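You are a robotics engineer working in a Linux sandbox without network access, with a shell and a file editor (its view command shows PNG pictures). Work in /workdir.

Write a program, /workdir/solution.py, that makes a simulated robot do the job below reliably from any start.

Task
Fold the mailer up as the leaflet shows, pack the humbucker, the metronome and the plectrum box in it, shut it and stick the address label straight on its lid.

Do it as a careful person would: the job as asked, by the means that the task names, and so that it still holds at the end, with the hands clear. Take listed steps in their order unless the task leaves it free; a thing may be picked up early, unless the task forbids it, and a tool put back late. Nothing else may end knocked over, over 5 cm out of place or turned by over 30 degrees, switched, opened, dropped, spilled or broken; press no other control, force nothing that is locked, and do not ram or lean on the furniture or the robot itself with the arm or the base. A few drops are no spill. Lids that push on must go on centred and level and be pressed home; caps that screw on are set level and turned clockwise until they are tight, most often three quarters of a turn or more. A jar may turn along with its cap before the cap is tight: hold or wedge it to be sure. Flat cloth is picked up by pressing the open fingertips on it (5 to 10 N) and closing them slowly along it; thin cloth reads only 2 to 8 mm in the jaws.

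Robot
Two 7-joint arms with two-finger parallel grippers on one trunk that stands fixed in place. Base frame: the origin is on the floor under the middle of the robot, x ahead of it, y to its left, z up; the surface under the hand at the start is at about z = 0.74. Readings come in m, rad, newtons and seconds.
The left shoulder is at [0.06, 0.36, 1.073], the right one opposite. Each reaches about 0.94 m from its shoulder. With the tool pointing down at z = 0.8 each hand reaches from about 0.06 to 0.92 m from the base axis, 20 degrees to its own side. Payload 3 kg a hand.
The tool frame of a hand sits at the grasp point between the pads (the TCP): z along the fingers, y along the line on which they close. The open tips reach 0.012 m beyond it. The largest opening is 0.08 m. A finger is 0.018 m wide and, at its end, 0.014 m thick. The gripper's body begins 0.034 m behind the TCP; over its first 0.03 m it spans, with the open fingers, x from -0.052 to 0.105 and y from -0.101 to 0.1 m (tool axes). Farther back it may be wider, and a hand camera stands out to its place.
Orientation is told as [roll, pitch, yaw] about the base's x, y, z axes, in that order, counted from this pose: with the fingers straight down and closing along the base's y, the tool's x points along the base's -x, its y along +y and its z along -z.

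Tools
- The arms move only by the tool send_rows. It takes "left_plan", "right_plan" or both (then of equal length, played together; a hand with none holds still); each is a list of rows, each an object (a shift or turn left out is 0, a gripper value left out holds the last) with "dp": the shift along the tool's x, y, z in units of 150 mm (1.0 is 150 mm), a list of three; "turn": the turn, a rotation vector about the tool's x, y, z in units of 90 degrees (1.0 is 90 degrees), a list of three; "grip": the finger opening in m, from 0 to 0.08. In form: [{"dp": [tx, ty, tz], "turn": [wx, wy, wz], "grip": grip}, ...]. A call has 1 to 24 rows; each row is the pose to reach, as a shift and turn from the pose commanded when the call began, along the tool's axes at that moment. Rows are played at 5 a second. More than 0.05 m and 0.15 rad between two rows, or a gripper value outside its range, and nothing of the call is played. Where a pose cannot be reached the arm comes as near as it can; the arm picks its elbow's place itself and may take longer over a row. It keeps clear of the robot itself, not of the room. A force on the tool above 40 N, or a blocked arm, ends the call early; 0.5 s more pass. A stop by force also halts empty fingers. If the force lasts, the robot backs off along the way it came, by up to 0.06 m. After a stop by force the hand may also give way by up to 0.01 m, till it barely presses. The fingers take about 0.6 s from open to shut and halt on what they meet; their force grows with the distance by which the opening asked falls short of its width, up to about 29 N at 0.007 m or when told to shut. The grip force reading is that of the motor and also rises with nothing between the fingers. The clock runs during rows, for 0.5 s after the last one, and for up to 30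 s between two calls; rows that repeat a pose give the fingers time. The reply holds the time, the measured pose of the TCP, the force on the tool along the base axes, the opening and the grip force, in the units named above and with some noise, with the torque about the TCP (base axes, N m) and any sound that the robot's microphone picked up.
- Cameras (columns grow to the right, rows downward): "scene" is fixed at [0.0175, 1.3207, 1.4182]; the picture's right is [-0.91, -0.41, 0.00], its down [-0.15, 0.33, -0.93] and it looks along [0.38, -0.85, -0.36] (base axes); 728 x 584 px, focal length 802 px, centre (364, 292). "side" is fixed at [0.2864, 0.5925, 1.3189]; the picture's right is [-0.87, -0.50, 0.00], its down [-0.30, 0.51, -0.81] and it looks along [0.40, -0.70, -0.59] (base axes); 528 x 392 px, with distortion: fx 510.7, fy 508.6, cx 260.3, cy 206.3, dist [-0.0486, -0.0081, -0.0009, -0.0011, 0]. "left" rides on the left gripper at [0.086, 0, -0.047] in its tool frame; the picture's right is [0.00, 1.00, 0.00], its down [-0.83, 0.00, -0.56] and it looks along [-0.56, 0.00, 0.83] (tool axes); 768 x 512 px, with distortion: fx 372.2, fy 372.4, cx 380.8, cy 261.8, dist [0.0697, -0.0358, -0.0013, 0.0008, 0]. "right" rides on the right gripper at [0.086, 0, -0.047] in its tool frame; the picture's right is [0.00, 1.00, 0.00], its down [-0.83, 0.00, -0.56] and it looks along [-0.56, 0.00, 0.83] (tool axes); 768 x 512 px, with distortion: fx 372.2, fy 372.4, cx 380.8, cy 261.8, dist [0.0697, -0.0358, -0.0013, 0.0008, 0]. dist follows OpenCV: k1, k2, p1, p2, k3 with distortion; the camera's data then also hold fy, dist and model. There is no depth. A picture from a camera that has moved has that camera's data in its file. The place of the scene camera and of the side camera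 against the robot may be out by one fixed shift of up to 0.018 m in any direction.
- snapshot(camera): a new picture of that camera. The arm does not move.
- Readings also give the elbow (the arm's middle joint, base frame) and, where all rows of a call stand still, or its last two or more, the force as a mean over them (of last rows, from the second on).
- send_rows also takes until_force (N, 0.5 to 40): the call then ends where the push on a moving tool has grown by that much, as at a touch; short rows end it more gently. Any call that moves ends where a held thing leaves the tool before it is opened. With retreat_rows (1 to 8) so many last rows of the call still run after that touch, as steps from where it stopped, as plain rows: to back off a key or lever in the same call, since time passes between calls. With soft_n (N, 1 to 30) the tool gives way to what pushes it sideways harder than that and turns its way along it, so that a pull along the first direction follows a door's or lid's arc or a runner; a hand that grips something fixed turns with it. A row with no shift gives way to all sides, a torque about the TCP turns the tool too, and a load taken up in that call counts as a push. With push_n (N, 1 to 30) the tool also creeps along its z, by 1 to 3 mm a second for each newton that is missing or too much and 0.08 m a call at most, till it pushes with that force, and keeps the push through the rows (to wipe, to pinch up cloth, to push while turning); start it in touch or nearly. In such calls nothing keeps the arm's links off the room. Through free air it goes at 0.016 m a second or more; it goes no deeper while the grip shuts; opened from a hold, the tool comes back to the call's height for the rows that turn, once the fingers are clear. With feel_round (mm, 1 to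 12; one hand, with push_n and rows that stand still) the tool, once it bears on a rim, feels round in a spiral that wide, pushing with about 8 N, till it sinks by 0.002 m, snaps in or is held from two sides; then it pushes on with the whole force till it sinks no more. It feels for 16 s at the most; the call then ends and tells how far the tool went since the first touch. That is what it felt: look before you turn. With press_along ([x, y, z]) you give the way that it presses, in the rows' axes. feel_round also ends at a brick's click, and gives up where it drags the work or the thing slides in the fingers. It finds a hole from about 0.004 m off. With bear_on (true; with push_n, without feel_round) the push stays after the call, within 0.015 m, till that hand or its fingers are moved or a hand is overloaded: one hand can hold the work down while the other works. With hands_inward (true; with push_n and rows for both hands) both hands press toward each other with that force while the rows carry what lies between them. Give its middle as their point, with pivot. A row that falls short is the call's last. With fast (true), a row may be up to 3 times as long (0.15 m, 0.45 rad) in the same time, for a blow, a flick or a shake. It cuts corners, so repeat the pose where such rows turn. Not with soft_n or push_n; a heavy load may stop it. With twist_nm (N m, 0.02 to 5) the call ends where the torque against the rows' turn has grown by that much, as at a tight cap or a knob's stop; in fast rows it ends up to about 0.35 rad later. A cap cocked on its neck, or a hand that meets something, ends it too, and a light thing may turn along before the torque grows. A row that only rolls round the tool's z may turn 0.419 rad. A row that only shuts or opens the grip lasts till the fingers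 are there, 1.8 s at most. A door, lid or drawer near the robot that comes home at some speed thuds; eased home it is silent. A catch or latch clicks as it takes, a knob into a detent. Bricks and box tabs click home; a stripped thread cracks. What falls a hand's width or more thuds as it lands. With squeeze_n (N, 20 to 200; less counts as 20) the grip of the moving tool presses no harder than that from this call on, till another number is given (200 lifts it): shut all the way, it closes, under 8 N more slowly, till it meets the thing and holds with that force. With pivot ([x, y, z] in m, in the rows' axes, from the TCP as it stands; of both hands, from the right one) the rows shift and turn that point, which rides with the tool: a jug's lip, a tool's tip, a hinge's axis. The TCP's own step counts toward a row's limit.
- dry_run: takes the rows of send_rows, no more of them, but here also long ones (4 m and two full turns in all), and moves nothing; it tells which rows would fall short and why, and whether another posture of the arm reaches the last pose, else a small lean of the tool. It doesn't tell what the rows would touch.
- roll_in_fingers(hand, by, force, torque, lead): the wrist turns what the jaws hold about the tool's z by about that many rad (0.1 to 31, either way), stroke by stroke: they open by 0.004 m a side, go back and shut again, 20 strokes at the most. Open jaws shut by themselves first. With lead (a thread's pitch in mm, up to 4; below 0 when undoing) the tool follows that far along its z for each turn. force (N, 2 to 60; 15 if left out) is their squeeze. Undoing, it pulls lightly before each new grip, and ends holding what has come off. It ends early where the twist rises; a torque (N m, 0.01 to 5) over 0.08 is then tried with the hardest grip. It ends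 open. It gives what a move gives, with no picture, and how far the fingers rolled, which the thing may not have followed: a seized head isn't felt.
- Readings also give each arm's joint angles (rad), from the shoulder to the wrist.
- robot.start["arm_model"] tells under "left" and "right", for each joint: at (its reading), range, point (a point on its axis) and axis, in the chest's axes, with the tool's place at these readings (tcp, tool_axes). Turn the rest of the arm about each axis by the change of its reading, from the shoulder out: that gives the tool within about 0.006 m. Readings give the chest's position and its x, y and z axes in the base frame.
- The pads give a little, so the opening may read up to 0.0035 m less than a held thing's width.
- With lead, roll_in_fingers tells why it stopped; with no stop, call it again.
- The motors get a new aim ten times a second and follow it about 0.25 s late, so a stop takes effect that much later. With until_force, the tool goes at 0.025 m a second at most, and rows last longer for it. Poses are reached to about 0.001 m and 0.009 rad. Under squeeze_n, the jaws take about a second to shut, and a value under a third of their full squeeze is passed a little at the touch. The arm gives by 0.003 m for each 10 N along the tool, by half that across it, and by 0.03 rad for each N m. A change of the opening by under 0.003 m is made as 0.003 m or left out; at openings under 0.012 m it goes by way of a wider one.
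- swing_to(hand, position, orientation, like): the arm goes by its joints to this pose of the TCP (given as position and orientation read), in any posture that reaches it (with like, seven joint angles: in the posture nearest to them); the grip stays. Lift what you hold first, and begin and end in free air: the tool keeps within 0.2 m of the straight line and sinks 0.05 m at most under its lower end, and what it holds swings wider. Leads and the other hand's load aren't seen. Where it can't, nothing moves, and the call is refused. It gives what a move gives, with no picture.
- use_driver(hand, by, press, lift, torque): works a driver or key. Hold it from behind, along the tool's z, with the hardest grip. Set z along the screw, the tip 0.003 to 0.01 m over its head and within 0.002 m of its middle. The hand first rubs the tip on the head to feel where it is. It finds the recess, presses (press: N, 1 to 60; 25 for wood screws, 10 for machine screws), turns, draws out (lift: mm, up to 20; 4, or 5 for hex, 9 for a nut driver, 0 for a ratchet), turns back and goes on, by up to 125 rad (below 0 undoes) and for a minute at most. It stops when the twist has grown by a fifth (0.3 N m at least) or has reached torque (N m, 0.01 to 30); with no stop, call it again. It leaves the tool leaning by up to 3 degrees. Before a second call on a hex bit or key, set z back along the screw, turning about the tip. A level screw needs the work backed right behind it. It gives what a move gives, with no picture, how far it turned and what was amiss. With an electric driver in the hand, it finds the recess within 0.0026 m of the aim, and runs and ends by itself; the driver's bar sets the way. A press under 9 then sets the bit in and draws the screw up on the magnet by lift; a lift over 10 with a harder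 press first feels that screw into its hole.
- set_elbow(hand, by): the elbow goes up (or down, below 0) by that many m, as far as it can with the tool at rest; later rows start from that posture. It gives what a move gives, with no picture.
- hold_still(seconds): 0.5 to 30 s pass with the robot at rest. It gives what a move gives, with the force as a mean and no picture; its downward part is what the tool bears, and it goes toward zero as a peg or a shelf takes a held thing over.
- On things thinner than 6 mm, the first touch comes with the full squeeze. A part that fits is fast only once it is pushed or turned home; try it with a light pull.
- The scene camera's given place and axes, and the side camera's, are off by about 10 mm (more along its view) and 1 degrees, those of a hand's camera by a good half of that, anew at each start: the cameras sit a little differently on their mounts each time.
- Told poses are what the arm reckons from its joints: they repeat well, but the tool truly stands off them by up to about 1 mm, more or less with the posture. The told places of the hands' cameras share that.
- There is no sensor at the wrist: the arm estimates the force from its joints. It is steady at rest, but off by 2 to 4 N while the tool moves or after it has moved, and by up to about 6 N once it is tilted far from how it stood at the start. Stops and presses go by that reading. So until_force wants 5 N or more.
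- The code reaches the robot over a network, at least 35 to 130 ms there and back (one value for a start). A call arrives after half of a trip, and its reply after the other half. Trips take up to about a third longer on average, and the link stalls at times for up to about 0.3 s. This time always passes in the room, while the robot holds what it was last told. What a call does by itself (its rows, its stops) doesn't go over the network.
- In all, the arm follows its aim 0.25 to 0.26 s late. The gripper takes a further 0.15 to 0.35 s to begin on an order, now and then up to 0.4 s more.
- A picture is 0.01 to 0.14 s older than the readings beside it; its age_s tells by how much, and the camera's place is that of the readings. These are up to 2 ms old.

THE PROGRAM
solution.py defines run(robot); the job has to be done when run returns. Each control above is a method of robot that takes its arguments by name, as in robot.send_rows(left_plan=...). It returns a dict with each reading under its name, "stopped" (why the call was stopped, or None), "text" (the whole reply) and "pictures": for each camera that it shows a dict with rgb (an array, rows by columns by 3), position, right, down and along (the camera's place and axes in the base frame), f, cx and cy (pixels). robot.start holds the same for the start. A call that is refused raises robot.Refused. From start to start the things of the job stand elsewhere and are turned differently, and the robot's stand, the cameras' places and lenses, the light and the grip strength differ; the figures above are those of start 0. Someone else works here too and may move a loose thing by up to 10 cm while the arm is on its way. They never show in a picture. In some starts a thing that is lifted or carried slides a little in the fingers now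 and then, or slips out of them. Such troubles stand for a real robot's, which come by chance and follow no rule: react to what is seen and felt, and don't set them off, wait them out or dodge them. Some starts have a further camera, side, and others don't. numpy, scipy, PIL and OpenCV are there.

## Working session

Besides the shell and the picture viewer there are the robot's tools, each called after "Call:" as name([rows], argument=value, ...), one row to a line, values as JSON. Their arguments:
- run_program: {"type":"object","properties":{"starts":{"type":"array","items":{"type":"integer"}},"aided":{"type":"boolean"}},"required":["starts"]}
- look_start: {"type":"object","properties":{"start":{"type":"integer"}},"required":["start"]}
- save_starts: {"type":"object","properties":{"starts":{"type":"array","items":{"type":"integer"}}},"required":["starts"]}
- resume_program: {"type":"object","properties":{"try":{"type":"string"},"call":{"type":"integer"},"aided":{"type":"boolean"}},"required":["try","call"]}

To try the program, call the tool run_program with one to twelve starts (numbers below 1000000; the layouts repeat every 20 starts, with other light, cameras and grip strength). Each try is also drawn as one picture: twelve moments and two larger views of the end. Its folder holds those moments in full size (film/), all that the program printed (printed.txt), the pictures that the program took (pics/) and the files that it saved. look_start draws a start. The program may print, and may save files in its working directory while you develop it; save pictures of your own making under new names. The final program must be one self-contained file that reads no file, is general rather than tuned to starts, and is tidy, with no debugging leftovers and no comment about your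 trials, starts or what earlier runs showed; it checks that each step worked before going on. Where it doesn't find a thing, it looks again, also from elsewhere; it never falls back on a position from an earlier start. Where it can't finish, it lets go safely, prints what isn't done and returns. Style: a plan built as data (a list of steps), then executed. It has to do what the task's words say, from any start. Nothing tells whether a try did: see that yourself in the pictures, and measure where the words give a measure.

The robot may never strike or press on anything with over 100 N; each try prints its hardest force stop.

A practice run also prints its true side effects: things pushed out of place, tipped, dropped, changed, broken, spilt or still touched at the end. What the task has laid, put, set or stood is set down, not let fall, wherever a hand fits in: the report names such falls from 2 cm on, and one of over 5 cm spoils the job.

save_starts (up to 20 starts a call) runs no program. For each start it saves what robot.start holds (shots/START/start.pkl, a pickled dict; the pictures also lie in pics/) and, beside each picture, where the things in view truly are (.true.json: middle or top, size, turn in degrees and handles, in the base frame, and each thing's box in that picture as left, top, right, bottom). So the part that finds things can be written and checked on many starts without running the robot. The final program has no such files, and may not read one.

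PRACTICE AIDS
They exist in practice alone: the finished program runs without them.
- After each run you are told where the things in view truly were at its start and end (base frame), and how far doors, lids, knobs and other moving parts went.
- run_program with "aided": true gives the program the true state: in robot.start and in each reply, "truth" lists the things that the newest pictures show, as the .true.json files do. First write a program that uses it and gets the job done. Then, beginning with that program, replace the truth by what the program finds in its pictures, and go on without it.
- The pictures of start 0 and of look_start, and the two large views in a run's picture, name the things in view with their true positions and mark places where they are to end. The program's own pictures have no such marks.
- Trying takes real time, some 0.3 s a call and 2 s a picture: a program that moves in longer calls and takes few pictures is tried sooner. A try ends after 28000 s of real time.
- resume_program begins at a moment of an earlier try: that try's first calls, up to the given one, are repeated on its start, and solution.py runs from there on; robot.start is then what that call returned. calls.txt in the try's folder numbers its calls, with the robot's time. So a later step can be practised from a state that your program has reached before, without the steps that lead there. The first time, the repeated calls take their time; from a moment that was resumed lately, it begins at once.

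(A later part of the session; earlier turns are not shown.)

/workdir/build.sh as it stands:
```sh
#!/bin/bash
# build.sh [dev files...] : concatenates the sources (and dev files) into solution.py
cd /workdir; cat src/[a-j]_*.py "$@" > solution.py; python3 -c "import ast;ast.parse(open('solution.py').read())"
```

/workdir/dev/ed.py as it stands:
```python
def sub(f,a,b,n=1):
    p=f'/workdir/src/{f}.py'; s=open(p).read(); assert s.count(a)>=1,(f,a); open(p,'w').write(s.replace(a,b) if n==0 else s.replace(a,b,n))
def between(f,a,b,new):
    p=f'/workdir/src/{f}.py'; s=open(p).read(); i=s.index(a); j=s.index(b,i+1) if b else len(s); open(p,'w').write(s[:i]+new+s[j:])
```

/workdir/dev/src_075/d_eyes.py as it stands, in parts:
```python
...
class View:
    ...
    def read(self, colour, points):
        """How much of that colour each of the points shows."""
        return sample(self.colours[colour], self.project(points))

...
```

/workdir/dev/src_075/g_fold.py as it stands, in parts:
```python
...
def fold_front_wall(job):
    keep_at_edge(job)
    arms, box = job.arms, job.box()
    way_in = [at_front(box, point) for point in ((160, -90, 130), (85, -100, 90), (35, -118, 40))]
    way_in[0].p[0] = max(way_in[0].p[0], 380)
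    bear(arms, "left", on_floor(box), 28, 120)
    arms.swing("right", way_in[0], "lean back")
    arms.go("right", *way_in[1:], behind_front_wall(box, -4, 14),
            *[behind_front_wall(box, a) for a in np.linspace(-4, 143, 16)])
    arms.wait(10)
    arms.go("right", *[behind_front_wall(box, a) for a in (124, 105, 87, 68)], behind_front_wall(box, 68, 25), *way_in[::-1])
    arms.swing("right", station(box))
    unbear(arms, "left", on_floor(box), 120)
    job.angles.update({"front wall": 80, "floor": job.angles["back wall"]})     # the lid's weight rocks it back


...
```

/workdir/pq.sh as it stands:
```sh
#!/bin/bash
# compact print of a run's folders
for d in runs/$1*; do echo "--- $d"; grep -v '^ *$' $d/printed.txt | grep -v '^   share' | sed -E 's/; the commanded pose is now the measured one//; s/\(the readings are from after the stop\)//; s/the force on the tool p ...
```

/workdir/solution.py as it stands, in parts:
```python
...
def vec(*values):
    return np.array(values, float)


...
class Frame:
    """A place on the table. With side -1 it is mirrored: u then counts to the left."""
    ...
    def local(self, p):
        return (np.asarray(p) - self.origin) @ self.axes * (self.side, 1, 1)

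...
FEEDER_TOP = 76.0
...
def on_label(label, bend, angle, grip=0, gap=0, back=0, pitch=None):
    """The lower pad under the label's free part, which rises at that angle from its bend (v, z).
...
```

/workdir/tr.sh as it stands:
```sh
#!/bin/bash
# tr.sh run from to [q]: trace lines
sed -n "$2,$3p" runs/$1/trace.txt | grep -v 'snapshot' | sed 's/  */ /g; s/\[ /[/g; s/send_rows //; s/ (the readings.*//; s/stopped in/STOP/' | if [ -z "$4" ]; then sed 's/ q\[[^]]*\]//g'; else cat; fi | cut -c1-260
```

```bash
cd /workdir && ./tr.sh 075_start115 160 172 q; ./tr.sh 075_start115 190 205 q; grep -n 'fold_front_wall' runs/075_start118/trace.txt | cut -c1-330; grep -h "near the robot's body\|meet the robot's body" runs/*/printed.txt | cut -c1-150 | sort | uniq -c | sort -rn | head -20
```

```text
160 fold_front_wall/bear t=254.3 L p[310.6 90.6 762.2] F[0. 1.8 1.1] w78.3 q[0.45, 0.36, 0.28, 2.59, 0.33, 0.51, 0.43] R p[450.1 -161.6 982.9] F[-0.3 -2.7 0.6] w80.1 q[0.54, -0.2, -0.07, 2.54, -0.02, 0.8, -1.09] 
161 fold_front_wall/bear t=255.6 L p[311.7 90.4 757.1] F[-2.7 4. 16.4] w78.3 q[0.46, 0.37, 0.27, 2.59, 0.33, 0.5, 0.43] R p[450.1 -161.6 982.8] F[0.2 -2.5 -0.1] w80.1 q[0.54, -0.2, -0.07, 2.54, -0.02, 0.8, -1.09] 
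162 fold_front_wall/bear t=256.8 L p[311.7 90.4 756.9] F[-6.1 6.1 30. ] w78.3 q[0.46, 0.38, 0.28, 2.59, 0.33, 0.5, 0.43] R p[449.9 -161.6 982.9] F[0.3 -2.6 -0.2] w80.1 q[0.54, -0.2, -0.07, 2.54, -0.02, 0.8, -1.09] 
163 swing_to fold_front_wall/swing t=259.9 L p[311.8 90.3 756.9] F[-4.8 4.9 25.4] w78.3 q[0.46, 0.38, 0.28, 2.59, 0.33, 0.5, 0.43] R p[379.6 -168.9 876.4] F[-2. -1.1 1.6] w80.1 q[-0.07, -0.1, 0.48, 2.8, -1.74, 0.14, -1.03] 
164 hold_still fold_front_wall/swing/wait t=261.0 L p[311.8 90.2 756.9] F[-5.2 5.4 26.7] w78.3 q[0.46, 0.38, 0.28, 2.59, 0.33, 0.5, 0.43] R p[379.7 -168.9 876.5] F[-2. -1.2 1.6] w80.1 q[-0.07, -0.1, 0.48, 2.8, -1.74, 0.14, -1.03] 
165 fold_front_wall/swing t=261.7 L p[311.9 90.2 756.9] F[-5.2 5.3 26.8] w78.3 q[0.46, 0.38, 0.28, 2.58, 0.33, 0.5, 0.43] R p[379.7 -168.9 876.5] F[-2.1 -1.1 1.7] w80.1 q[-0.07, -0.1, 0.48, 2.8, -1.74, 0.14, -1.03] 
166 fold_front_wall t=263.4 L p[311.9 90.2 756.9] F[-6.7 6.9 28.3] w78.3 q[0.46, 0.38, 0.27, 2.58, 0.33, 0.5, 0.43] R p[276.4 -123.6 852.6] F[-1.2 -1.9 -0.5] w80.1 q[0.13, -0.18, 0.66, 2.94, -1.6, 0.24, -0.79] STOP row 6 (right hand): the arm was blocked (arm 
167 back_off t=264.1 L p[311.9 90.2 757. ] F[-3.7 4.5 20.2] w78.3 q[0.46, 0.38, 0.27, 2.58, 0.33, 0.5, 0.43] R p[276.8 -123.8 852.6] F[-1.3 -2.2 -0.6] w80.1 q[0.13, -0.18, 0.66, 2.93, -1.6, 0.24, -0.79] 
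168 back_off t=268.1 L p[334.8 91.5 991.8] F[0. 0.8 -0.8] w78.3 q[0.41, -0.22, 0.26, 2.49, 0.31, 1.19, 0.5] R p[277. -124.1 852.5] F[-1.1 -2.3 -0.4] w80.1 q[0.13, -0.18, 0.66, 2.93, -1.6, 0.24, -0.79] 
169 back_off t=268.9 L p[334.5 91.4 991.6] F[0.2 0.6 -0.5] w78.3 q[0.41, -0.22, 0.26, 2.49, 0.31, 1.19, 0.5] R p[277. -124. 855.4] F[-1.1 -2.7 -0.7] w80.1 q[0.14, -0.2, 0.66, 2.94, -1.56, 0.23, -0.83] 
170 back_off t=271.3 L p[334.4 91.3 991.7] F[0. 0.5 -0.5] w78.3 q[0.41, -0.22, 0.26, 2.49, 0.31, 1.19, 0.5] R p[260.5 -123.7 890.6] F[-1.8 -1. -1.4] w80.1 q[1.33, -0.41, -0.5, 3.03, -1.4, 0.56, -1.06] right hand out of reach, approached as far as the arm can: 
171 swing_to back_off/swing t=272.6 L p[480.3 240.6 1041.9] F[-0.4 0.6 0.9] w78.3 q[0.34, -0.3, -0.06, 2.47, -0.01, 0.97, 0.29] R p[260.3 -123.4 890.4] F[-1.8 -1.5 -0.8] w80.1 q[1.33, -0.41, -0.5, 3.03, -1.4, 0.56, -1.06] 
172 hold_still back_off/swing/wait t=273.6 L p[479.9 240.4 1041.6] F[-0.3 1.7 1.1] w78.3 q[0.34, -0.3, -0.06, 2.47, -0.02, 0.97, 0.3] R p[260. -123.8 890.5] F[-2. -1.5 -0.8] w80.1 q[1.32, -0.41, -0.5, 3.03, -1.4, 0.56, -1.06] 
190 fold_front_wall/bear t=297.6 L p[312.8 89.4 757.2] F[-3.9 3.2 17. ] w78.3 q[0.46, 0.38, 0.27, 2.58, 0.32, 0.5, 0.43] R p[449.4 -160.7 982.8] F[-3. -2.9 0.4] w80.1 q[0.54, -0.2, -0.06, 2.54, -0.01, 0.8, -1.09] 
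191 fold_front_wall/bear t=298.8 L p[313.1 89.4 757. ] F[-7.1 5.2 30. ] w78.3 q[0.46, 0.38, 0.27, 2.58, 0.32, 0.5, 0.43] R p[449.3 -160.7 982.9] F[-3. -2.9 0.4] w80.1 q[0.54, -0.2, -0.06, 2.54, -0.01, 0.8, -1.09] 
192 swing_to fold_front_wall/swing t=301.9 L p[313.3 89.3 757. ] F[-6. 4.4 27.4] w78.3 q[0.46, 0.38, 0.27, 2.58, 0.32, 0.51, 0.43] R p[379.2 -168.1 876.8] F[-1.4 0. 2.8] w80.1 q[-0.02, -0.1, 0.44, 2.81, -1.74, 0.15, -1.02] 
193 hold_still fold_front_wall/swing/wait t=302.9 L p[313.3 89.6 757. ] F[-5.9 4.4 27.1] w78.3 q[0.46, 0.38, 0.27, 2.58, 0.32, 0.51, 0.43] R p[379.3 -168.2 876.7] F[-1.2 0. 3. ] w80.1 q[-0.02, -0.1, 0.44, 2.81, -1.74, 0.15, -1.02] 
194 fold_front_wall/swing t=303.7 L p[313.3 89.5 757. ] F[-5.9 4.6 27.4] w78.3 q[0.46, 0.38, 0.27, 2.58, 0.32, 0.51, 0.43] R p[379.6 -169.5 875.9] F[-1.4 0.4 3.9] w80.1 q[-0.02, -0.1, 0.43, 2.8, -1.73, 0.14, -1.04] 
195 fold_front_wall t=309.4 L p[315. 88.8 757. ] F[-1.9 1.8 28. ] w78.3 q[0.46, 0.38, 0.27, 2.58, 0.32, 0.5, 0.43] R p[261.6 -39.3 787.1] F[-8.7 -1.6 0.4] w80.1 q[0.42, 0.29, 0.58, 2.67, -1.73, 0.54, -0.56] 
196 fold_front_wall t=310.8 L p[315.1 88.8 757. ] F[-1.6 1.6 27.3] w78.3 q[0.46, 0.38, 0.27, 2.58, 0.32, 0.5, 0.43] R p[284.4 -38.1 775.4] F[-7.3 -3.2 10.3] w80.1 q[0.4, 0.35, 0.54, 2.62, -1.8, 0.55, -0.55] 
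197 hold_still fold_front_wall/wait t=321.3 L p[315.2 88.8 757. ] F[-0.8 1.7 26.7] w78.3 q[0.46, 0.38, 0.27, 2.58, 0.32, 0.5, 0.43] R p[284.7 -38.1 775.4] F[-6.5 -3. 9.9] w80.1 q[0.4, 0.35, 0.54, 2.62, -1.8, 0.55, -0.55] 
198 fold_front_wall t=325.1 L p[315.3 88.8 757. ] F[-1.6 2.2 28. ] w78.3 q[0.46, 0.38, 0.27, 2.58, 0.32, 0.5, 0.43] R p[380.8 -169.6 876.3] F[-2. -1.9 -0.1] w80.1 q[0.1, -0.09, 0.3, 2.8, -1.73, 0.15, -1.06] 
199 swing_to fold_front_wall/swing t=328.2 L p[315.3 88.8 757. ] F[-1. 1.6 27.2] w78.3 q[0.46, 0.38, 0.27, 2.58, 0.32, 0.5, 0.43] R p[449.9 -160. 982.1] F[-1.8 -2.3 -1.4] w80.1 q[0.47, -0.2, 0.01, 2.54, 0.0, 0.8, -1.12] 
200 hold_still fold_front_wall/swing/wait t=329.2 L p[315.3 88.8 757. ] F[-0.9 1.8 27. ] w78.3 q[0.46, 0.38, 0.27, 2.58, 0.32, 0.5, 0.43] R p[449.6 -160.1 982.2] F[-1.9 -2.3 -1.5] w80.1 q[0.47, -0.2, 0.01, 2.54, -0.0, 0.8, -1.12] 
201 fold_front_wall/swing t=330.0 L p[315.3 88.8 757. ] F[-0.8 1.8 26.8] w78.3 q[0.46, 0.38, 0.27, 2.58, 0.32, 0.5, 0.43] R p[450.2 -160.2 982.4] F[-1.9 -2.1 -2.2] w80.1 q[0.47, -0.2, 0.0, 2.55, 0.01, 0.79, -1.12] 
202 fold_front_wall/unbear t=330.7 L p[312.5 89.9 772.2] F[0.6 1.9 -0.3] w78.3 q[0.45, 0.33, 0.28, 2.59, 0.33, 0.54, 0.44] R p[450.7 -160.1 982.1] F[-1.5 -2. -2.2] w80.1 q[0.47, -0.2, 0.0, 2.55, 0.01, 0.79, -1.12] 
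203 hold_still fold_front_wall/unbear/wait t=331.8 L p[312.9 89.7 772.6] F[0.6 1.7 -0.1] w78.3 q[0.45, 0.32, 0.28, 2.59, 0.33, 0.55, 0.44] R p[450.5 -160.1 982.2] F[-1.8 -2. -2.2] w80.1 q[0.47, -0.2, 0.0, 2.55, 0.01, 0.79, -1.12] 
204 fold_front_wall/unbear t=333.1 L p[310.8 92.6 877.6] F[1.1 1.1 -0.5] w78.3 q[0.43, -0.02, 0.3, 2.63, 0.36, 0.84, 0.47] R p[450.7 -160. 982.1] F[-2. -1.8 -0.9] w80.1 q[0.47, -0.2, 0.0, 2.55, 0.01, 0.79, -1.12] 
205 swing_to look/views_from/travel/swing t=336.2 L p[450.3 239.4 981.8] F[-1.2 -0.1 -0.1] w78.3 q[0.31, -0.29, -0.01, 2.64, -0.0, 0.79, -1.27] R p[450.4 -160. 982.2] F[-1.7 -1. 0. ] w80.1 q[0.47, -0.2, 0.0, 2.55, 0.01, 0.79, -1.12] 
132:132 send_rows fold_front_wall/bear t=191.4 L p[312.6  91.6 761.7] F[1.3 0.6 0.4] w77.7 q[0.44, 0.36, 0.29, 2.59, 0.34, 0.52, 0.44] R p[ 449.7 -160.   982.2] F[ 0.2 -1.5 -0.8] w80.1 q[0.53, -0.2, -0.06, 2.54, -0.02, 0.8, -1.08] 
133:133 send_rows fold_front_wall/bear t=192.7 L p[313.   91.7 757.2] F[-2.3  2.2 16.3] w77.7 q[0.44, 0.38, 0.29, 2.59, 0.34, 0.5, 0.44] R p[ 449.7 -160.1  982.3] F[ 0.5 -0.9 -1.4] w80.1 q[0.53, -0.2, -0.06, 2.54, -0.02, 0.8, -1.08] 
134:134 send_rows fold_front_wall/bear t=193.9 L p[313.1  91.7 757. ] F[-5.9  4.1 30.1] w77.7 q[0.44, 0.38, 0.29, 2.59, 0.34, 0.5, 0.44] R p[ 449.5 -160.   982.4] F[ 0.6 -0.9 -1.3] w80.1 q[0.53, -0.2, -0.06, 2.54, -0.02, 0.8, -1.08] 
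135:135 swing_to fold_front_wall/swing t=197.0 L p[313.2  91.6 757. ] F[-4.9  3.4 26.8] w77.7 q[0.44, 0.38, 0.29, 2.58, 0.34, 0.5, 0.44] R p[ 379.6 -169.5  876.9] F[1.  0.2 0.9] w80.1 q[-0.07, -0.1, 0.47, 2.8, -1.79, 0.12, -1.01] 
136:136 hold_still fold_front_wall/swing/wait t=198.1 L p[313.3  91.6 757. ] F[-4.6  3.4 26.8] w77.7 q[0.44, 0.38, 0.29, 2.58, 0.34, 0.5, 0.44] R p[ 379.6 -170.2  876.1] F[1.2 0.7 0.6] w80.1 q[-0.07, -0.1, 0.47, 2.8, -1.8, 0.13, -1.0] 
137:137 send_rows fold_front_wall/swing t=198.8 L p[313.3  91.5 757. ] F[-4.4  3.5 25.8] w77.7 q[0.44, 0.38, 0.29, 2.58, 0.34, 0.5, 0.44] R p[ 380.  -170.   876.3] F[ 0.2 -0.6  0.5] w80.1 q[-0.07, -0.1, 0.47, 2.8, -1.75, 0.14, -1.04] 
138:138 send_rows fold_front_wall t=204.2 L p[314.6  91.1 757. ] F[-3.7  1.9 28.5] w77.7 q[0.44, 0.38, 0.29, 2.58, 0.34, 0.5, 0.44] R p[266.5 -38.6 786.1] F[-3.8  0.1  0.3] w80.1 q[0.38, 0.3, 0.6, 2.66, -1.74, 0.55, -0.57] 
139:139 send_rows fold_front_wall t=205.5 L p[314.7  91.1 757. ] F[-3.5  1.4 28.2] w77.7 q[0.44, 0.38, 0.29, 2.58, 0.34, 0.5, 0.44] R p[288.5 -36.9 775. ] F[-6.2  0.5  9.3] w80.1 q[0.36, 0.36, 0.56, 2.61, -1.81, 0.56, -0.56] 
140:140 hold_still fold_front_wall/wait t=216.1 L p[315.1  91.  757. ] F[-0.5  1.  26.9] w77.7 q[0.44, 0.38, 0.28, 2.58, 0.34, 0.49, 0.44] R p[289.  -36.9 774.9] F[-5.   0.8  9.1] w80.1 q[0.37, 0.37, 0.56, 2.61, -1.81, 0.56, -0.56] 
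141:141 send_rows fold_front_wall t=219.8 L p[315.5  91.  757.2] F[-1.3  1.2 27.9] w77.7 q[0.44, 0.38, 0.28, 2.58, 0.34, 0.49, 0.44] R p[ 380.7 -170.4  876.6] F[ 0.8  1.6 -0.1] w80.1 q[0.07, -0.1, 0.33, 2.8, -1.75, 0.14, -1.05] 
142:142 swing_to fold_front_wall/swing t=222.9 L p[315.6  91.  757.2] F[-0.5  1.5 27.4] w77.7 q[0.44, 0.38, 0.28, 2.58, 0.34, 0.49, 0.44] R p[ 449.8 -159.4  981.8] F[-0.5  0.1  0.3] w80.1 q[0.46, -0.2, 0.02, 2.55, 0.0, 0.79, -1.13] 
143:143 hold_still fold_front_wall/swing/wait t=224.0 L p[315.6  91.  757.2] F[-0.5  1.1 27.1] w77.7 q[0.44, 0.38, 0.28, 2.58, 0.34, 0.49, 0.44] R p[ 449.6 -159.5  982.1] F[-0.2  0.3  0.3] w80.1 q[0.46, -0.2, 0.02, 2.55, 0.0, 0.79, -1.13] 
144:144 send_rows fold_front_wall/swing t=224.7 L p[315.6  91.  757.2] F[-0.4  0.9 27. ] w77.7 q[0.44, 0.38, 0.28, 2.58, 0.34, 0.49, 0.44] R p[ 450.1 -158.9  982. ] F[-0.3 -0.6  0.5] w80.1 q[0.46, -0.19, 0.02, 2.54, 0.0, 0.8, -1.13] 
145:145 send_rows fold_front_wall/unbear t=225.6 L p[312.8  92.1 772.8] F[-0.4  0.4 -0.7] w77.7 q[0.43, 0.32, 0.29, 2.6, 0.34, 0.54, 0.45] R p[ 450.3 -158.6  982.2] F[-0.6 -0.1 -0.4] w80.1 q[0.46, -0.19, 0.02, 2.54, 0.0, 0.8, -1.13] 
146:146 hold_still fold_front_wall/unbear/wait t=226.7 L p[313.   92.  772.7] F[-0.5  0.3 -0.8] w77.7 q[0.43, 0.32, 0.29, 2.6, 0.34, 0.54, 0.44] R p[ 450.5 -158.8  982.2] F[-0.7 -0.2 -0.5] w80.1 q[0.46, -0.2, 0.02, 2.54, 0.0, 0.8, -1.13] 
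147:147 send_rows fold_front_wall/unbear t=228.0 L p[312.7  92.3 877.6] F[ 1.  -1.  -1.7] w77.7 q[0.42, -0.02, 0.31, 2.63, 0.36, 0.84, 0.48] R p[ 450.6 -158.8  982.1] F[ 0.2 -0.5 -1.1] w80.1 q[0.46, -0.19, 0.02, 2.54, 0.0, 0.8, -1.13] 
      1 Trouble while trying to fold the front wall: stopped in row 6 (right hand): the arm was blocked (arm near the robot's body); the commanded pose is now
      1    [431] pack/pick/sight/views_from/travel:  left hand out of reach, approached as far as the arm can: row 5 (row 5: the arm would meet the robot's bo
      1    [170] back_off:  right hand out of reach, approached as far as the arm can: row 4 (row 4: the arm would meet the robot's body; short by 0.014 m and
      1    [166] fold_front_wall: stopped in row 6 (right hand): the arm was blocked (arm near the robot's body); the commanded pose is now the measured one
```

```bash
cd /workdir && python3 - <<'E'
exec(open('dev/ed.py').read())
sub('g_fold','((160, -90, 130), (85, -100, 90), (35, -118, 40))','((160, -90, 130), (105, -84, 66), (35, -118, 25))')
E
./pq.sh 075_start107 | grep -n '\[[0-9]*\] ' ; grep -n 'square_up' runs/075_start107/trace.txt | head -12 | sed 's/ q\[[^]]*\]//g' | cut -c1-330; grep -n 'peel_label' runs/075_start107/trace.txt | sed 's/ q\[[^]]*\]//g'| cut -c1-330; for s in 100 104 106 108; do grep 'square_up t' runs/075_start$s/trace.txt | sed 's/ q\[[^]]*\]//g' | cut -c1-200; echo; done
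```

```text
20:   [256] fold_end/lock_end/square_up: stopped in row 3 (left hand): 40 N 
22:   [325] fold_end/lock_end:  heard: click
25:   [378] fold_end/lock_end: stopped in row 4 (right hand): the held thing left the tool
26:   [386] fold_end/lock_end:  heard: click
46:   [644] shut_lid: stopped in row 1 (right hand): the held thing left the tool
47:   [646] shut_lid: stopped in row 1 (right hand): the held thing left the tool
48:   [648] shut_lid: stopped in row 1 (right hand): the held thing left the tool
51:   [713] stick_label/peel_label: stopped in row 15 (right hand): 40 N 
247:247 send_rows fold_end/lock_end/square_up t=437.5 L p[439.3 102.1 764.4] F[-1.3 -0.8  8.3] w16.8 R p[408.6 -57.1 782.7] F[1.4 1.1 6.4] w2.8 
248:248 send_rows fold_end/lock_end/square_up/leave_front_wall t=438.4 L p[439.4 102.1 764.4] F[-1.3 -0.3  7.7] w16.4 R p[408.1 -57.  782.7] F[ 1.2  0.7 -0.6] w2.8 
249:249 send_rows fold_end/lock_end/square_up/leave_front_wall/grip t=439.6 L p[439.4 102.1 764.3] F[-1.9  0.   8.7] w16.4 R p[408.  -57.7 783.4] F[0.4 0.  0.1] w31.8 
250:250 send_rows fold_end/lock_end/square_up/leave_front_wall t=442.2 L p[439.5 102.  764.1] F[-2.  -0.4  8.5] w16.4 R p[377.1 -91.6 926.8] F[-0.6 -1.5  0.2] w31.8 
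251:251 swing_to fold_end/lock_end/square_up/leave_front_wall/swing t=444.4 L p[439.6 102.  763.9] F[-1.  -0.4  7.4] w16.4 R p[ 460.  -189.5  982. ] F[-0.3 -0.1 -0.9] w31.8 
252:252 hold_still fold_end/lock_end/square_up/leave_front_wall/swing/wait t=445.6 L p[439.6 102.  763.9] F[-1.5 -0.2  7.9] w16.4 R p[ 460.1 -189.5  981.9] F[ 0.  -0.2 -0.8] w31.8 
253:253 send_rows fold_end/lock_end/square_up/leave_front_wall/swing t=447.1 L p[439.5 101.8 763.8] F[-1.6 -0.4  7.7] w16.4 R p[ 460.8 -190.4  982.2] F[-1.6 -1.1 -0.4] w79.8 
254:254 send_rows fold_end/lock_end/square_up t=452.5 L p[439.5 101.8 763.8] F[-1.4 -0.7  7.6] w16.4 R p[562.7 -16.6 942.8] F[0.6 0.  1.8] w79.8 
255:255 send_rows fold_end/lock_end/square_up t=454.8 L p[439.5 101.7 763.8] F[-1.  -1.   7.4] w16.4 R p[492.8 -17.  951.3] F[-0.4 -2.9 -0.8] w79.8 
256:256 send_rows fold_end/lock_end/square_up t=456.0 L p[439.1 104.9 764. ] F[-0.9  1.8  4.5] w9.1 R p[492.9 -17.  950.9] F[-0.4 -2.7  0.4] w79.8 stopped in row 3 (left hand): the force on the tool passed its limit at 40 N (the readings are from after the stop); the commanded pose is now the measured one
301:301 send_rows fold_end/lock_end/square_up t=524.6 L p[439.5  99.6 765.8] F[-1.2 -0.4  8.1] w16.8 R p[408.6 -57.4 782.1] F[-0.8  0.2 11.7] w2.8 
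302:302 send_rows fold_end/lock_end/square_up/leave_front_wall t=525.4 L p[439.5  99.8 765.7] F[-1.   0.1  8.1] w16.4 R p[408.3 -57.  783.2] F[1.6 3.  0.1] w2.8 
705:705 swing_to stick_label/peel_label/sight_label/swing t=1203.4 L p[502.2 250.9 982.8] F[ 0.8 -0.7 -0.3] w80.1 R p[ 601.8 -279.5  929.4] F[-1.5 -0.1 -0.8] w80.1 
706:706 hold_still stick_label/peel_label/sight_label/swing/wait t=1204.5 L p[502.3 251.  982.7] F[ 0.7 -1.  -0.5] w80.1 R p[ 601.7 -279.4  929.6] F[-1.5 -0.1 -0.9] w80.1 
707:707 send_rows stick_label/peel_label/sight_label/swing t=1205.3 L p[502.3 251.  982.7] F[ 0.8 -0.9 -0.2] w80.1 R p[ 601.7 -279.1  930.3] F[-0.5 -0.1 -0.4] w80.1 
708:708 send_rows stick_label/peel_label/sight_label t=1206.2 L p[502.3 251.  982.7] F[ 0.7 -0.9 -0.4] w80.1 R p[ 601.7 -279.1  930.2] F[-0.6 -0.1 -0.5] w80.1 
709:709 hold_still stick_label/peel_label/sight_label/wait t=1207.3 L p[502.2 251.  982.7] F[ 0.6 -0.6 -0.4] w80.1 R p[ 601.7 -279.1  930.3] F[-0.5 -0.1 -0.4] w80.1 
710:710 snapshot stick_label/peel_label/sight_label/view t=1207.3 L p[502.2 251.  982.7] F[ 0.6 -0.6 -0.4] w80.1 R p[ 601.7 -279.1  930.3] F[-0.5 -0.1 -0.4] w80.1 
711:711 send_rows stick_label/peel_label t=1209.7 L p[502.2 251.4 982.5] F[ 0.1 -0.9 -0.9] w80.1 R p[ 570.8 -356.2  821.5] F[-1.2  0.9  0.2] w80.1 
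712:712 send_rows stick_label/peel_label t=1212.6 L p[502.5 251.3 982.4] F[ 0.2 -1.2 -1. ] w80.1 R p[ 586.1 -347.3  846.7] F[-0.5  0.6 -1.8] w80.1 
713:713 send_rows stick_label/peel_label t=1216.0 L p[502.9 251.3 982.2] F[-0.5 -0.7 -0.5] w80.1 R p[ 564.  -359.8  837.9] F[-1.2  1.4  4.9] w8.0 stopped in row 15 (right hand): the force on the tool passed its limit at 40 N (the readings are from after the stop); the commanded pose is now the measured one
730:730 swing_to stick_label/peel_label/sight_label/swing t=1243.5 L p[ 480.5  239.9 1042.2] F[-0.4 -1.3  0.2] w80.1 R p[ 602.2 -279.4  930.1] F[-1.  -0.8  1.1] w80.1 
731:731 hold_still stick_label/peel_label/sight_label/swing/wait t=1244.6 L p[ 480.6  239.9 1042.2] F[-0.2 -1.4 -0.1] w80.1 R p[ 602.3 -279.3  930. ] F[-1.  -0.9  0.9] w80.1 
732:732 send_rows stick_label/peel_label/sight_label/swing t=1245.4 L p[ 480.5  239.9 1042.2] F[-0.4 -1.4 -0.1] w80.1 R p[ 602.3 -279.1  929.8] F[-0.8 -0.8 -0.6] w80.1 
733:733 send_rows stick_label/peel_label/sight_label t=1246.2 L p[ 480.6  240.  1042.1] F[-0.4 -1.3  0.1] w80.1 R p[ 602.4 -279.2  929.9] F[-0.8 -0.8 -0.6] w80.1 
734:734 hold_still stick_label/peel_label/sight_label/wait t=1247.3 L p[ 480.6  240.  1042.1] F[-0.4 -1.4  0.1] w80.1 R p[ 602.3 -279.2  929.9] F[-0.8 -0.8 -0.6] w80.1 
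735:735 snapshot stick_label/peel_label/sight_label/view t=1247.3 L p[ 480.6  240.  1042.1] F[-0.4 -1.4  0.1] w80.1 R p[ 602.3 -279.2  929.9] F[-0.8 -0.8 -0.6] w80.1 
736:736 send_rows stick_label/peel_label t=1249.8 L p[ 480.4  240.  1042.2] F[-0.4 -1.5 -0.2] w80.1 R p[ 570.  -357.6  821.4] F[-1.1  1.9 -1.1] w80.1 
737:737 send_rows stick_label/peel_label t=1252.6 L p[ 480.6  240.  1042.2] F[-0.2 -1.3 -0.2] w80.1 R p[ 585.9 -348.7  847.2] F[-1.8  0.4 -0.2] w80.1 
738:738 send_rows stick_label/peel_label t=1256.7 L p[ 480.5  240.  1042.2] F[-0.3 -1.6 -0.3] w80.1 R p[ 557.6 -364.3  836. ] F[-3.1  1.1  1.4] w0.3 
739:739 send_rows stick_label/peel_label t=1260.1 L p[ 480.5  239.9 1042.2] F[-0.4 -1.4 -0.4] w80.1 R p[ 561.8 -370.7  849.1] F[-1.9  0.1 -0.6] w0.3 
740:740 send_rows stick_label/peel_label t=1262.8 L p[ 480.6  240.  1042.1] F[-0.4 -1.3 -0.6] w80.1 R p[ 579.9 -351.8  885.8] F[-1.4  0.2  0.2] w0.3 
741:741 send_rows stick_label/peel_label t=1264.0 L p[ 480.5  239.9 1042.2] F[-0.6 -1.3 -0.4] w80.1 R p[ 566.4 -298.6  930.2] F[0.1 0.1 0. ] w0.3 
237 send_rows fold_end/lock_end/square_up t=433.5 L p[500.3 102.6 764. ] F[-1.2  0.5  8.5] w14.7 R p[468.8 -57.6 783.1] F[-2.2 -4.4  8.7] w2.7 
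244 send_rows fold_end/lock_end/square_up t=447.3 L p[500.6 102.3 763.8] F[0.6 0.  6.7] w14.7 R p[623.4 -16.9 942.6] F[-0.5 -3.7 -1. ] w80.0 
245 send_rows fold_end/lock_end/square_up t=449.6 L p[500.6 102.2 763.8] F[ 0.3 -0.7  7.5] w14.7 R p[553.1 -17.4 950.8] F[ 0.4 -4.5 -0.7] w80.0 
246 send_rows fold_end/lock_end/square_up t=450.8 L p[500.8 105.1 763.7] F[-0.6 -1.6  6.7] w9.0 R p[553.2 -17.5 950.9] F[-0.3 -2.5 -0.7] w80.0 
247 send_rows fold_end/lock_end/square_up t=452.1 L p[500.8 105.1 763.6] F[-2.4 -1.3 15.8] w9.0 R p[553.1 -17.5 951. ] F[ 0.2 -2.5 -0.8] w80.0 
248 send_rows fold_end/lock_end/square_up t=456.9 L p[501.  104.9 763.5] F[-2.4 -1.7 15. ] w9.0 R p[ 520.5 -190.4  982.5] F[0.9 0.3 0.7] w80.0 
254 send_rows fold_end/lock_end/square_up t=465.9 L p[501.6 104.8 763.3] F[-0.4 -1.7 15.1] w9.0 R p[470.3 -57.1 783.2] F[ 1.4 -3.9  3.9] w2.9 

244 send_rows fold_end/lock_end/square_up t=442.0 L p[488.9 103.2 764.2] F[-2.8 -0.9  6.3] w16.2 R p[459.2 -57.7 782.7] F[ 2.3 -0.6 11.2] w2.7 
251 send_rows fold_end/lock_end/square_up t=455.5 L p[489.1 103.1 763.8] F[-0.6 -1.1  4.9] w15.9 R p[612.8 -17.  942.7] F[1.1 1.4 2.3] w79.9 
252 send_rows fold_end/lock_end/square_up t=457.8 L p[489.1 103.1 763.7] F[ 0.  -1.7  3.4] w15.9 R p[543.  -17.6 950.7] F[2.3 0.6 1.2] w79.9 
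253 send_rows fold_end/lock_end/square_up t=459.0 L p[488.5 105.9 764.1] F[-3.3 -1.9  7.8] w8.9 R p[543.1 -17.5 950.8] F[1.8 0.9 2. ] w79.9 
254 send_rows fold_end/lock_end/square_up t=460.2 L p[488.8 106.  764. ] F[-5.1 -0.3 14.8] w8.9 R p[542.9 -17.5 950.8] F[2.4 0.  1.4] w79.9 
255 send_rows fold_end/lock_end/square_up t=465.0 L p[489.  105.7 764. ] F[-2.7 -0.1 15.4] w8.9 R p[ 509.7 -190.8  982.5] F[ 0.7  0.4 -0.2] w79.9 
261 send_rows fold_end/lock_end/square_up t=473.5 L p[490.2 105.7 763.9] F[-0.9 -1.3 12.9] w8.9 R p[460.6 -56.7 783.4] F[-0.6  1.1  3.5] w2.7 

226 send_rows fold_end/lock_end/square_up t=406.8 L p[490.2 101.6 772.4] F[ 0.7 -3.7 -0.8] w16.4 R p[459.6 -56.2 782.8] F[ 0.4  1.5 -1.7] w2.9 stopped in row 3 (left hand): the held thing left the too
227 send_rows fold_end/lock_end/square_up t=408.1 L p[489.9 101.6 765. ] F[-0.4 -3.   6.4] w16.6 R p[459.3 -56.5 782.3] F[-0.2  5.1  7.1] w2.9 
234 send_rows fold_end/lock_end/square_up t=422.3 L p[490.1 102.4 764.5] F[ 0.2 -1.2  4.5] w16.4 R p[612.6 -17.7 943.4] F[ 0.8 -1.4 -3.1] w80.1 
235 send_rows fold_end/lock_end/square_up t=424.4 L p[490.2 102.2 764.4] F[-0.3 -1.6  4.9] w16.4 R p[542.4 -17.2 950.6] F[-1.2 -1.7 -1.9] w80.1 
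236 send_rows fold_end/lock_end/square_up t=425.6 L p[490.5 104.9 764.3] F[-0.2 -4.5  4.5] w9.1 R p[542.6 -17.  950.5] F[-0.8 -1.  -1.7] w79.8 
237 send_rows fold_end/lock_end/square_up t=426.7 L p[490.5 104.8 764.2] F[-3.  -3.1 13.7] w9.1 R p[542.4 -17.1 950.6] F[-0.8 -1.3 -2. ] w80.1 
238 send_rows fold_end/lock_end/square_up t=431.4 L p[490.7 105.  764.1] F[-3.9 -2.4 14.5] w9.1 R p[ 509.5 -190.2  982. ] F[ 2.9  2.  -0.6] w80.1 
244 send_rows fold_end/lock_end/square_up t=440.1 L p[491.2 105.1 763.8] F[-0.6 -2.2 13.1] w9.1 R p[460.5 -56.5 784. ] F[-0.4 -0.8  3.4] w2.9 

228 send_rows fold_end/lock_end/square_up t=380.1 L p[489.6 100.9 764.4] F[-2.7 -1.1  7.1] w16.5 R p[458.3 -56.7 782.8] F[-1.8 -0.2 13.6] w2.8 
235 send_rows fold_end/lock_end/square_up t=392.9 L p[489.9 101.3 764.1] F[-2.7  1.1  7.2] w16.5 R p[613.1 -17.  941.9] F[ 1.3  3.2 -0.6] w80.1 
236 send_rows fold_end/lock_end/square_up t=395.0 L p[489.9 101.2 764.1] F[-2.9  0.7  6.9] w16.5 R p[543.1 -16.5 950.2] F[ 3.3  2.4 -0.5] w80.1 
237 send_rows fold_end/lock_end/square_up t=396.7 L p[489.8 104.7 764.1] F[-3.  -0.1  7.4] w9.2 R p[543.3 -16.6 950.1] F[ 3.5  2.6 -0.4] w79.8 
238 send_rows fold_end/lock_end/square_up t=397.8 L p[489.9 104.7 764. ] F[-4.8  2.1 13.2] w9.2 R p[543.1 -16.7 950.1] F[ 3.3  2.2 -0.6] w80.1 
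239 send_rows fold_end/lock_end/square_up t=402.6 L p[490.1 104.6 763.9] F[-4.2  2.1 13.1] w9.2 R p[ 509.8 -190.3  981.7] F[0.4 1.  0. ] w80.1 
245 send_rows fold_end/lock_end/square_up t=411.1 L p[490.8 104.8 763.5] F[-2.6  2.  13.8] w9.2 R p[460.3 -57.2 783.7] F[1.2 0.2 3.6] w2.8 
```

```bash
cd /workdir && ./build.sh && python3 - <<'E'
exec(open('solution.py').read())
np.set_printoptions(precision=1, suppress=True, linewidth=200)
feeder=Frame(0,0,-90)
def bent(angle, grip=80, gap=0, back=0): return on_label(feeder, (-10, FEEDER_TOP - 0.5), angle, grip, gap, back, max(angle, 72))
for grip in (80,*range(75, 10, -10),15,8,0):
    p=bent(np.interp(grip, (0, 50), (90, 72)), grip)
    out=[]
    for s in (1,-1):
        pts=np.array([feeder.local(p.p+p.R@vec(x,s*(grip/2+y),12)) for x in(-9,9) for y in(0,14)])
        out.append(pts[pts[:,2].argmin()])
    print(grip,*out)
E
grep -h 'peel_label' runs/07[2-5]*/trace.txt | grep send_rows | grep -v sight | awk '{print}' | sed 's/ q\[[^]]*\]//g; s/L p.*R p/R p/' | awk 'NR%6==3' | cut -c1-200 | head -30
```

```text
80 [-32.8 -24.9  76. ] [-32.8  64.5 105.1]
75 [-32.8 -24.9  76. ] [-32.8  59.8 103.5]
65 [-32.8 -24.9  76. ] [-32.8  50.2 100.4]
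55 [-32.8 -24.9  76. ] [-32.8  40.7  97.4]
45 [-32.8 -24.9  76.5] [-32.8  31.8  93. ]
35 [-32.8 -24.8  77.4] [-32.8  23.   88.1]
25 [-32.8 -24.6  78.4] [-32.8  13.9  84.5]
15 [-32.8 -24.4  79.3] [-32.8   4.5  82. ]
15 [-32.8 -24.4  79.3] [-32.8   4.5  82. ]
8 [-32.8 -24.2  79.9] [-32.8  -2.3  81. ]
0 [-32.8 -10.   80.6] [-32.8 -10.   80.6]
645 send_rows stick_label/peel_label t=1068.4 R p[ 551.6 -310.2  840.3] F[-0.8 -0.1 11.9] w0.3 
597 send_rows stick_label/peel_label t=1034.5 R p[ 627.6 -297.8  839.9] F[-1.7 -2.  11. ] w0.2 
661 send_rows stick_label/peel_label t=1119.0 R p[ 528.6 -335.3  840. ] F[-6.5  0.1 11.6] w0.3 
632 send_rows stick_label/peel_label t=1051.8 R p[ 459.7 -388.5  836.1] F[1.  0.6 1.1] w0.3 
713 send_rows stick_label/peel_label t=1216.0 R p[ 564.  -359.8  837.9] F[-1.2  1.4  4.9] w8.0 stopped in row 15 (right hand): the force on the tool passed its limit at 40 N (the readings are from aft
741 send_rows stick_label/peel_label t=1264.0 R p[ 566.4 -298.6  930.2] F[0.1 0.1 0. ] w0.3 
615 send_rows stick_label/peel_label t=997.9 R p[ 499.1 -367.6  929.9] F[-1.2 -1.3 -1.7] w0.3 
601 send_rows stick_label/peel_label t=981.7 R p[ 572.  -330.5  929.6] F[0.8 0.2 0.5] w0.3 
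657 send_rows stick_label/peel_label t=1090.9 R p[ 499.9 -259.3  930.2] F[-3.1 -2.7 -1.2] w0.3 
```

```bash
cd /workdir && for d in runs/06[3-9]* runs/07*; do if grep -q 'label on lid' $d/printed.txt; then echo "$d"; grep 'label in hand\|true label\|label on lid' $d/printed.txt | sed "s/'//g" | cut -c1-150; grep -A1 '== 18' $d/printed.txt >/dev/null; tac $d/printed.txt | grep -m1 '   mailer' | cut -c1-60; fi; done
```

```text
runs/066_start5
   label in hand [538.2  40.8 -88.4] meant [536.3  41.8 -88.4]
   true label {centre: [0.537, 0.042, 0.806], yaw: -88.0, tilt: 0, foot_top_z: [0.795, 0.816]}
   label on lid [540.6  42.  -88.9] {centre: [0.541, 0.043, 0.794], yaw: -89.0, tilt: 3, foot_top_z: [0.792, 0.796]}
   label on lid [540.6  42.  -88.9] {centre: [0.541, 0.043, 0.794], yaw: -89.0, tilt: 3, foot_top_z: [0.792, 0.796]}
   label on lid [541.   42.2 -88.8] {centre: [0.542, 0.043, 0.794], yaw: -89.0, tilt: 3, foot_top_z: [0.792, 0.796]}
   mailer [535.8  58.8 -88.4] err [-4.2 -2.2  0.6] bw92/91 f
runs/067_start22
   label in hand [514.   43.  -98.4] meant [515.6  42.6 -98.1]
   true label {centre: [0.515, 0.042, 0.803], yaw: -98.0, tilt: 3, foot_top_z: [0.793, 0.814]}
   label on lid [517.   45.3 -98.1] {centre: [0.518, 0.045, 0.794], yaw: -98.0, tilt: 3, foot_top_z: [0.792, 0.796]}
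   label on lid [517.   45.3 -98.1] {centre: [0.518, 0.045, 0.794], yaw: -98.0, tilt: 3, foot_top_z: [0.792, 0.796]}
   label on lid [517.8  45.9 -98.1] {centre: [0.519, 0.045, 0.794], yaw: -98.0, tilt: 3, foot_top_z: [0.792, 0.796]}
   mailer [518.   59.5 -98.1] err [-4.  -0.5 -0.1] l89/91 tf
runs/067_start94
   label in hand [537.6  43.2 -89.7] meant [538.5  43.8 -90. ]
   true label {centre: [0.538, 0.045, 0.805], yaw: -90.0, tilt: 1, foot_top_z: [0.795, 0.816]}
   label on lid [541.8  45.9 -89.2] {centre: [0.542, 0.045, 0.794], yaw: -89.0, tilt: 3, foot_top_z: [0.792, 0.796]}
   label on lid [541.8  45.9 -89.2] {centre: [0.542, 0.045, 0.794], yaw: -89.0, tilt: 3, foot_top_z: [0.792, 0.796]}
   label on lid [542.5  46.2 -89.1] {centre: [0.543, 0.046, 0.794], yaw: -89.0, tilt: 3, foot_top_z: [0.792, 0.796]}
   mailer [538.5  60.8 -90. ] err [-5.5 -0.2 -1. ] l90/92 tf
runs/074_start71
   label in hand [512.6  42.4 -90.1] meant [511.8  42.9 -90. ]
   true label {centre: [0.513, 0.043, 0.803], yaw: -90.0, tilt: 3, foot_top_z: [0.792, 0.814]}
   label on lid [514.1  44.7 -90.7] {centre: [0.515, 0.044, 0.794], yaw: -91.0, tilt: 3, foot_top_z: [0.792, 0.796]}
   label on lid [514.1  44.7 -90.6] {centre: [0.515, 0.044, 0.794], yaw: -91.0, tilt: 3, foot_top_z: [0.792, 0.796]}
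   label on lid [514.4  44.9 -90.6] {centre: [0.515, 0.045, 0.794], yaw: -91.0, tilt: 3, foot_top_z: [0.792, 0.796]}
   mailer [511.8  59.9 -90. ] err [-3.2 -3.1  1. ] l90/92 tf
runs/075_start100
   label in hand [534.5  42.1 -89.6] meant [532.   42.6 -89.8]
   true label {centre: [0.534, 0.044, 0.804], yaw: -89.0, tilt: 3, foot_top_z: [0.793, 0.816]}
   label on lid [533.7  44.3 -90.5] {centre: [0.535, 0.045, 0.794], yaw: -91.0, tilt: 3, foot_top_z: [0.792, 0.796]}
   label on lid [533.7  44.3 -90.5] {centre: [0.535, 0.045, 0.794], yaw: -91.0, tilt: 3, foot_top_z: [0.792, 0.796]}
   label on lid [534.8  45.  -90.3] {centre: [0.536, 0.046, 0.794], yaw: -90.0, tilt: 3, foot_top_z: [0.792, 0.796]}
   mailer [531.9  59.6 -89.8] err [-2.1 -3.4  1.2] l88/92 tf
runs/075_start104
   label in hand [509.5  44.1 -91.6] meant [510.2  44.6 -91.4]
   true label {centre: [0.511, 0.045, 0.803], yaw: -91.0, tilt: 2, foot_top_z: [0.793, 0.814]}
   label on lid [513.1  45.6 -91.1] {centre: [0.514, 0.046, 0.794], yaw: -91.0, tilt: 3, foot_top_z: [0.792, 0.796]}
   label on lid [513.1  45.6 -91.1] {centre: [0.514, 0.046, 0.794], yaw: -91.0, tilt: 3, foot_top_z: [0.792, 0.796]}
   label on lid [513.4  45.8 -91.1] {centre: [0.514, 0.046, 0.794], yaw: -91.0, tilt: 3, foot_top_z: [0.792, 0.796]}
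   mailer [510.6  61.6 -91.4] err [-3.4 -0.4 -0.4] l90/92 tf
runs/075_start106
   label in hand [514.1  38.8 -88.3] meant [515.7  41.9 -89.3]
   true label {centre: [0.515, 0.042, 0.805], yaw: -89.0, tilt: 3, foot_top_z: [0.793, 0.817]}
   label on lid [524.6  44.5 -87.7] {centre: [0.527, 0.044, 0.794], yaw: -88.0, tilt: 3, foot_top_z: [0.793, 0.796]}
   label on lid [524.6  44.5 -87.7] {centre: [0.527, 0.044, 0.794], yaw: -88.0, tilt: 3, foot_top_z: [0.793, 0.796]}
   label on lid [525.2  45.1 -87.6] {centre: [0.528, 0.045, 0.794], yaw: -87.0, tilt: 3, foot_top_z: [0.793, 0.796]}
   mailer [515.5  58.9 -89.3] err [-3.5 -3.1 -0.3] l91/92 tf
runs/075_start107
   label on lid None {centre: [0.581, -0.386, 0.815], yaw: -61.0, tilt: 0, foot_top_z: [0.815, 0.816]}
   label in hand [502.4  32.9 -94. ] meant [501.3  32.7 -94. ]
   true label {centre: [0.502, 0.033, 0.804], yaw: -94.0, tilt: 2, foot_top_z: [0.793, 0.814]}
   label on lid [504.1  34.7 -95. ] {centre: [0.504, 0.035, 0.794], yaw: -95.0, tilt: 3, foot_top_z: [0.792, 0.796]}
   label on lid [504.1  34.7 -95. ] {centre: [0.504, 0.035, 0.794], yaw: -95.0, tilt: 3, foot_top_z: [0.792, 0.796]}
   label on lid [504.5  34.8 -94.9] {centre: [0.505, 0.035, 0.794], yaw: -95.0, tilt: 3, foot_top_z: [0.792, 0.796]}
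   mailer [502.5  49.6 -94. ] err [-2.5 -2.4  1. ] l86/92 tf
runs/075_start108
   label in hand [516.9  39.2 -90.1] meant [516.8  43.1 -91.7]
   true label {centre: [0.516, 0.043, 0.807], yaw: -91.0, tilt: 3, foot_top_z: [0.794, 0.819]}
   label on lid [534.5  45.6 -88.8] {centre: [0.535, 0.045, 0.795], yaw: -89.0, tilt: 3, foot_top_z: [0.793, 0.797]}
   label on lid [534.4  45.6 -88.8] {centre: [0.535, 0.045, 0.795], yaw: -89.0, tilt: 3, foot_top_z: [0.793, 0.797]}
   label on lid [535.1  45.7 -88.6] {centre: [0.536, 0.045, 0.795], yaw: -89.0, tilt: 3, foot_top_z: [0.793, 0.796]}
   mailer [517.3  60.1 -91.7] err [-2.7  0.1 -0.7] l90/92 tf
runs/075_start112
   label in hand [519.9  42.7 -86.6] meant [517.6  43.8 -88.9]
   true label {centre: [0.518, 0.046, 0.806], yaw: -88.0, tilt: 6, foot_top_z: [0.793, 0.819]}
   label on lid [515.5  45.3 -88. ] {centre: [0.516, 0.046, 0.794], yaw: -88.0, tilt: 2, foot_top_z: [0.793, 0.796]}
   label on lid [515.5  45.3 -88. ] {centre: [0.516, 0.046, 0.794], yaw: -88.0, tilt: 2, foot_top_z: [0.793, 0.796]}
   label on lid [516.1  45.6 -88. ] {centre: [0.517, 0.047, 0.794], yaw: -88.0, tilt: 3, foot_top_z: [0.792, 0.796]}
   mailer [517.3  60.7 -88.9] err [ 1.3 -2.3  0.1] l88/92 tf
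runs/075_start115
   label in hand [481.4  53.3 -90.7] meant [481.6  53.  -90.7]
   true label {centre: [0.482, 0.054, 0.803], yaw: -90.0, tilt: 3, foot_top_z: [0.792, 0.814]}
   label on lid [483.7  55.5 -90.7] {centre: [0.485, 0.055, 0.794], yaw: -91.0, tilt: 3, foot_top_z: [0.792, 0.796]}
   label on lid [483.6  55.5 -90.6] {centre: [0.485, 0.055, 0.794], yaw: -91.0, tilt: 3, foot_top_z: [0.792, 0.796]}
   label on lid [483.9  55.6 -90.6] {centre: [0.485, 0.056, 0.794], yaw: -91.0, tilt: 3, foot_top_z: [0.792, 0.796]}
   mailer [481.8  70.  -90.7] err [-4.2 -2.   0.3] l90/92 tf
```

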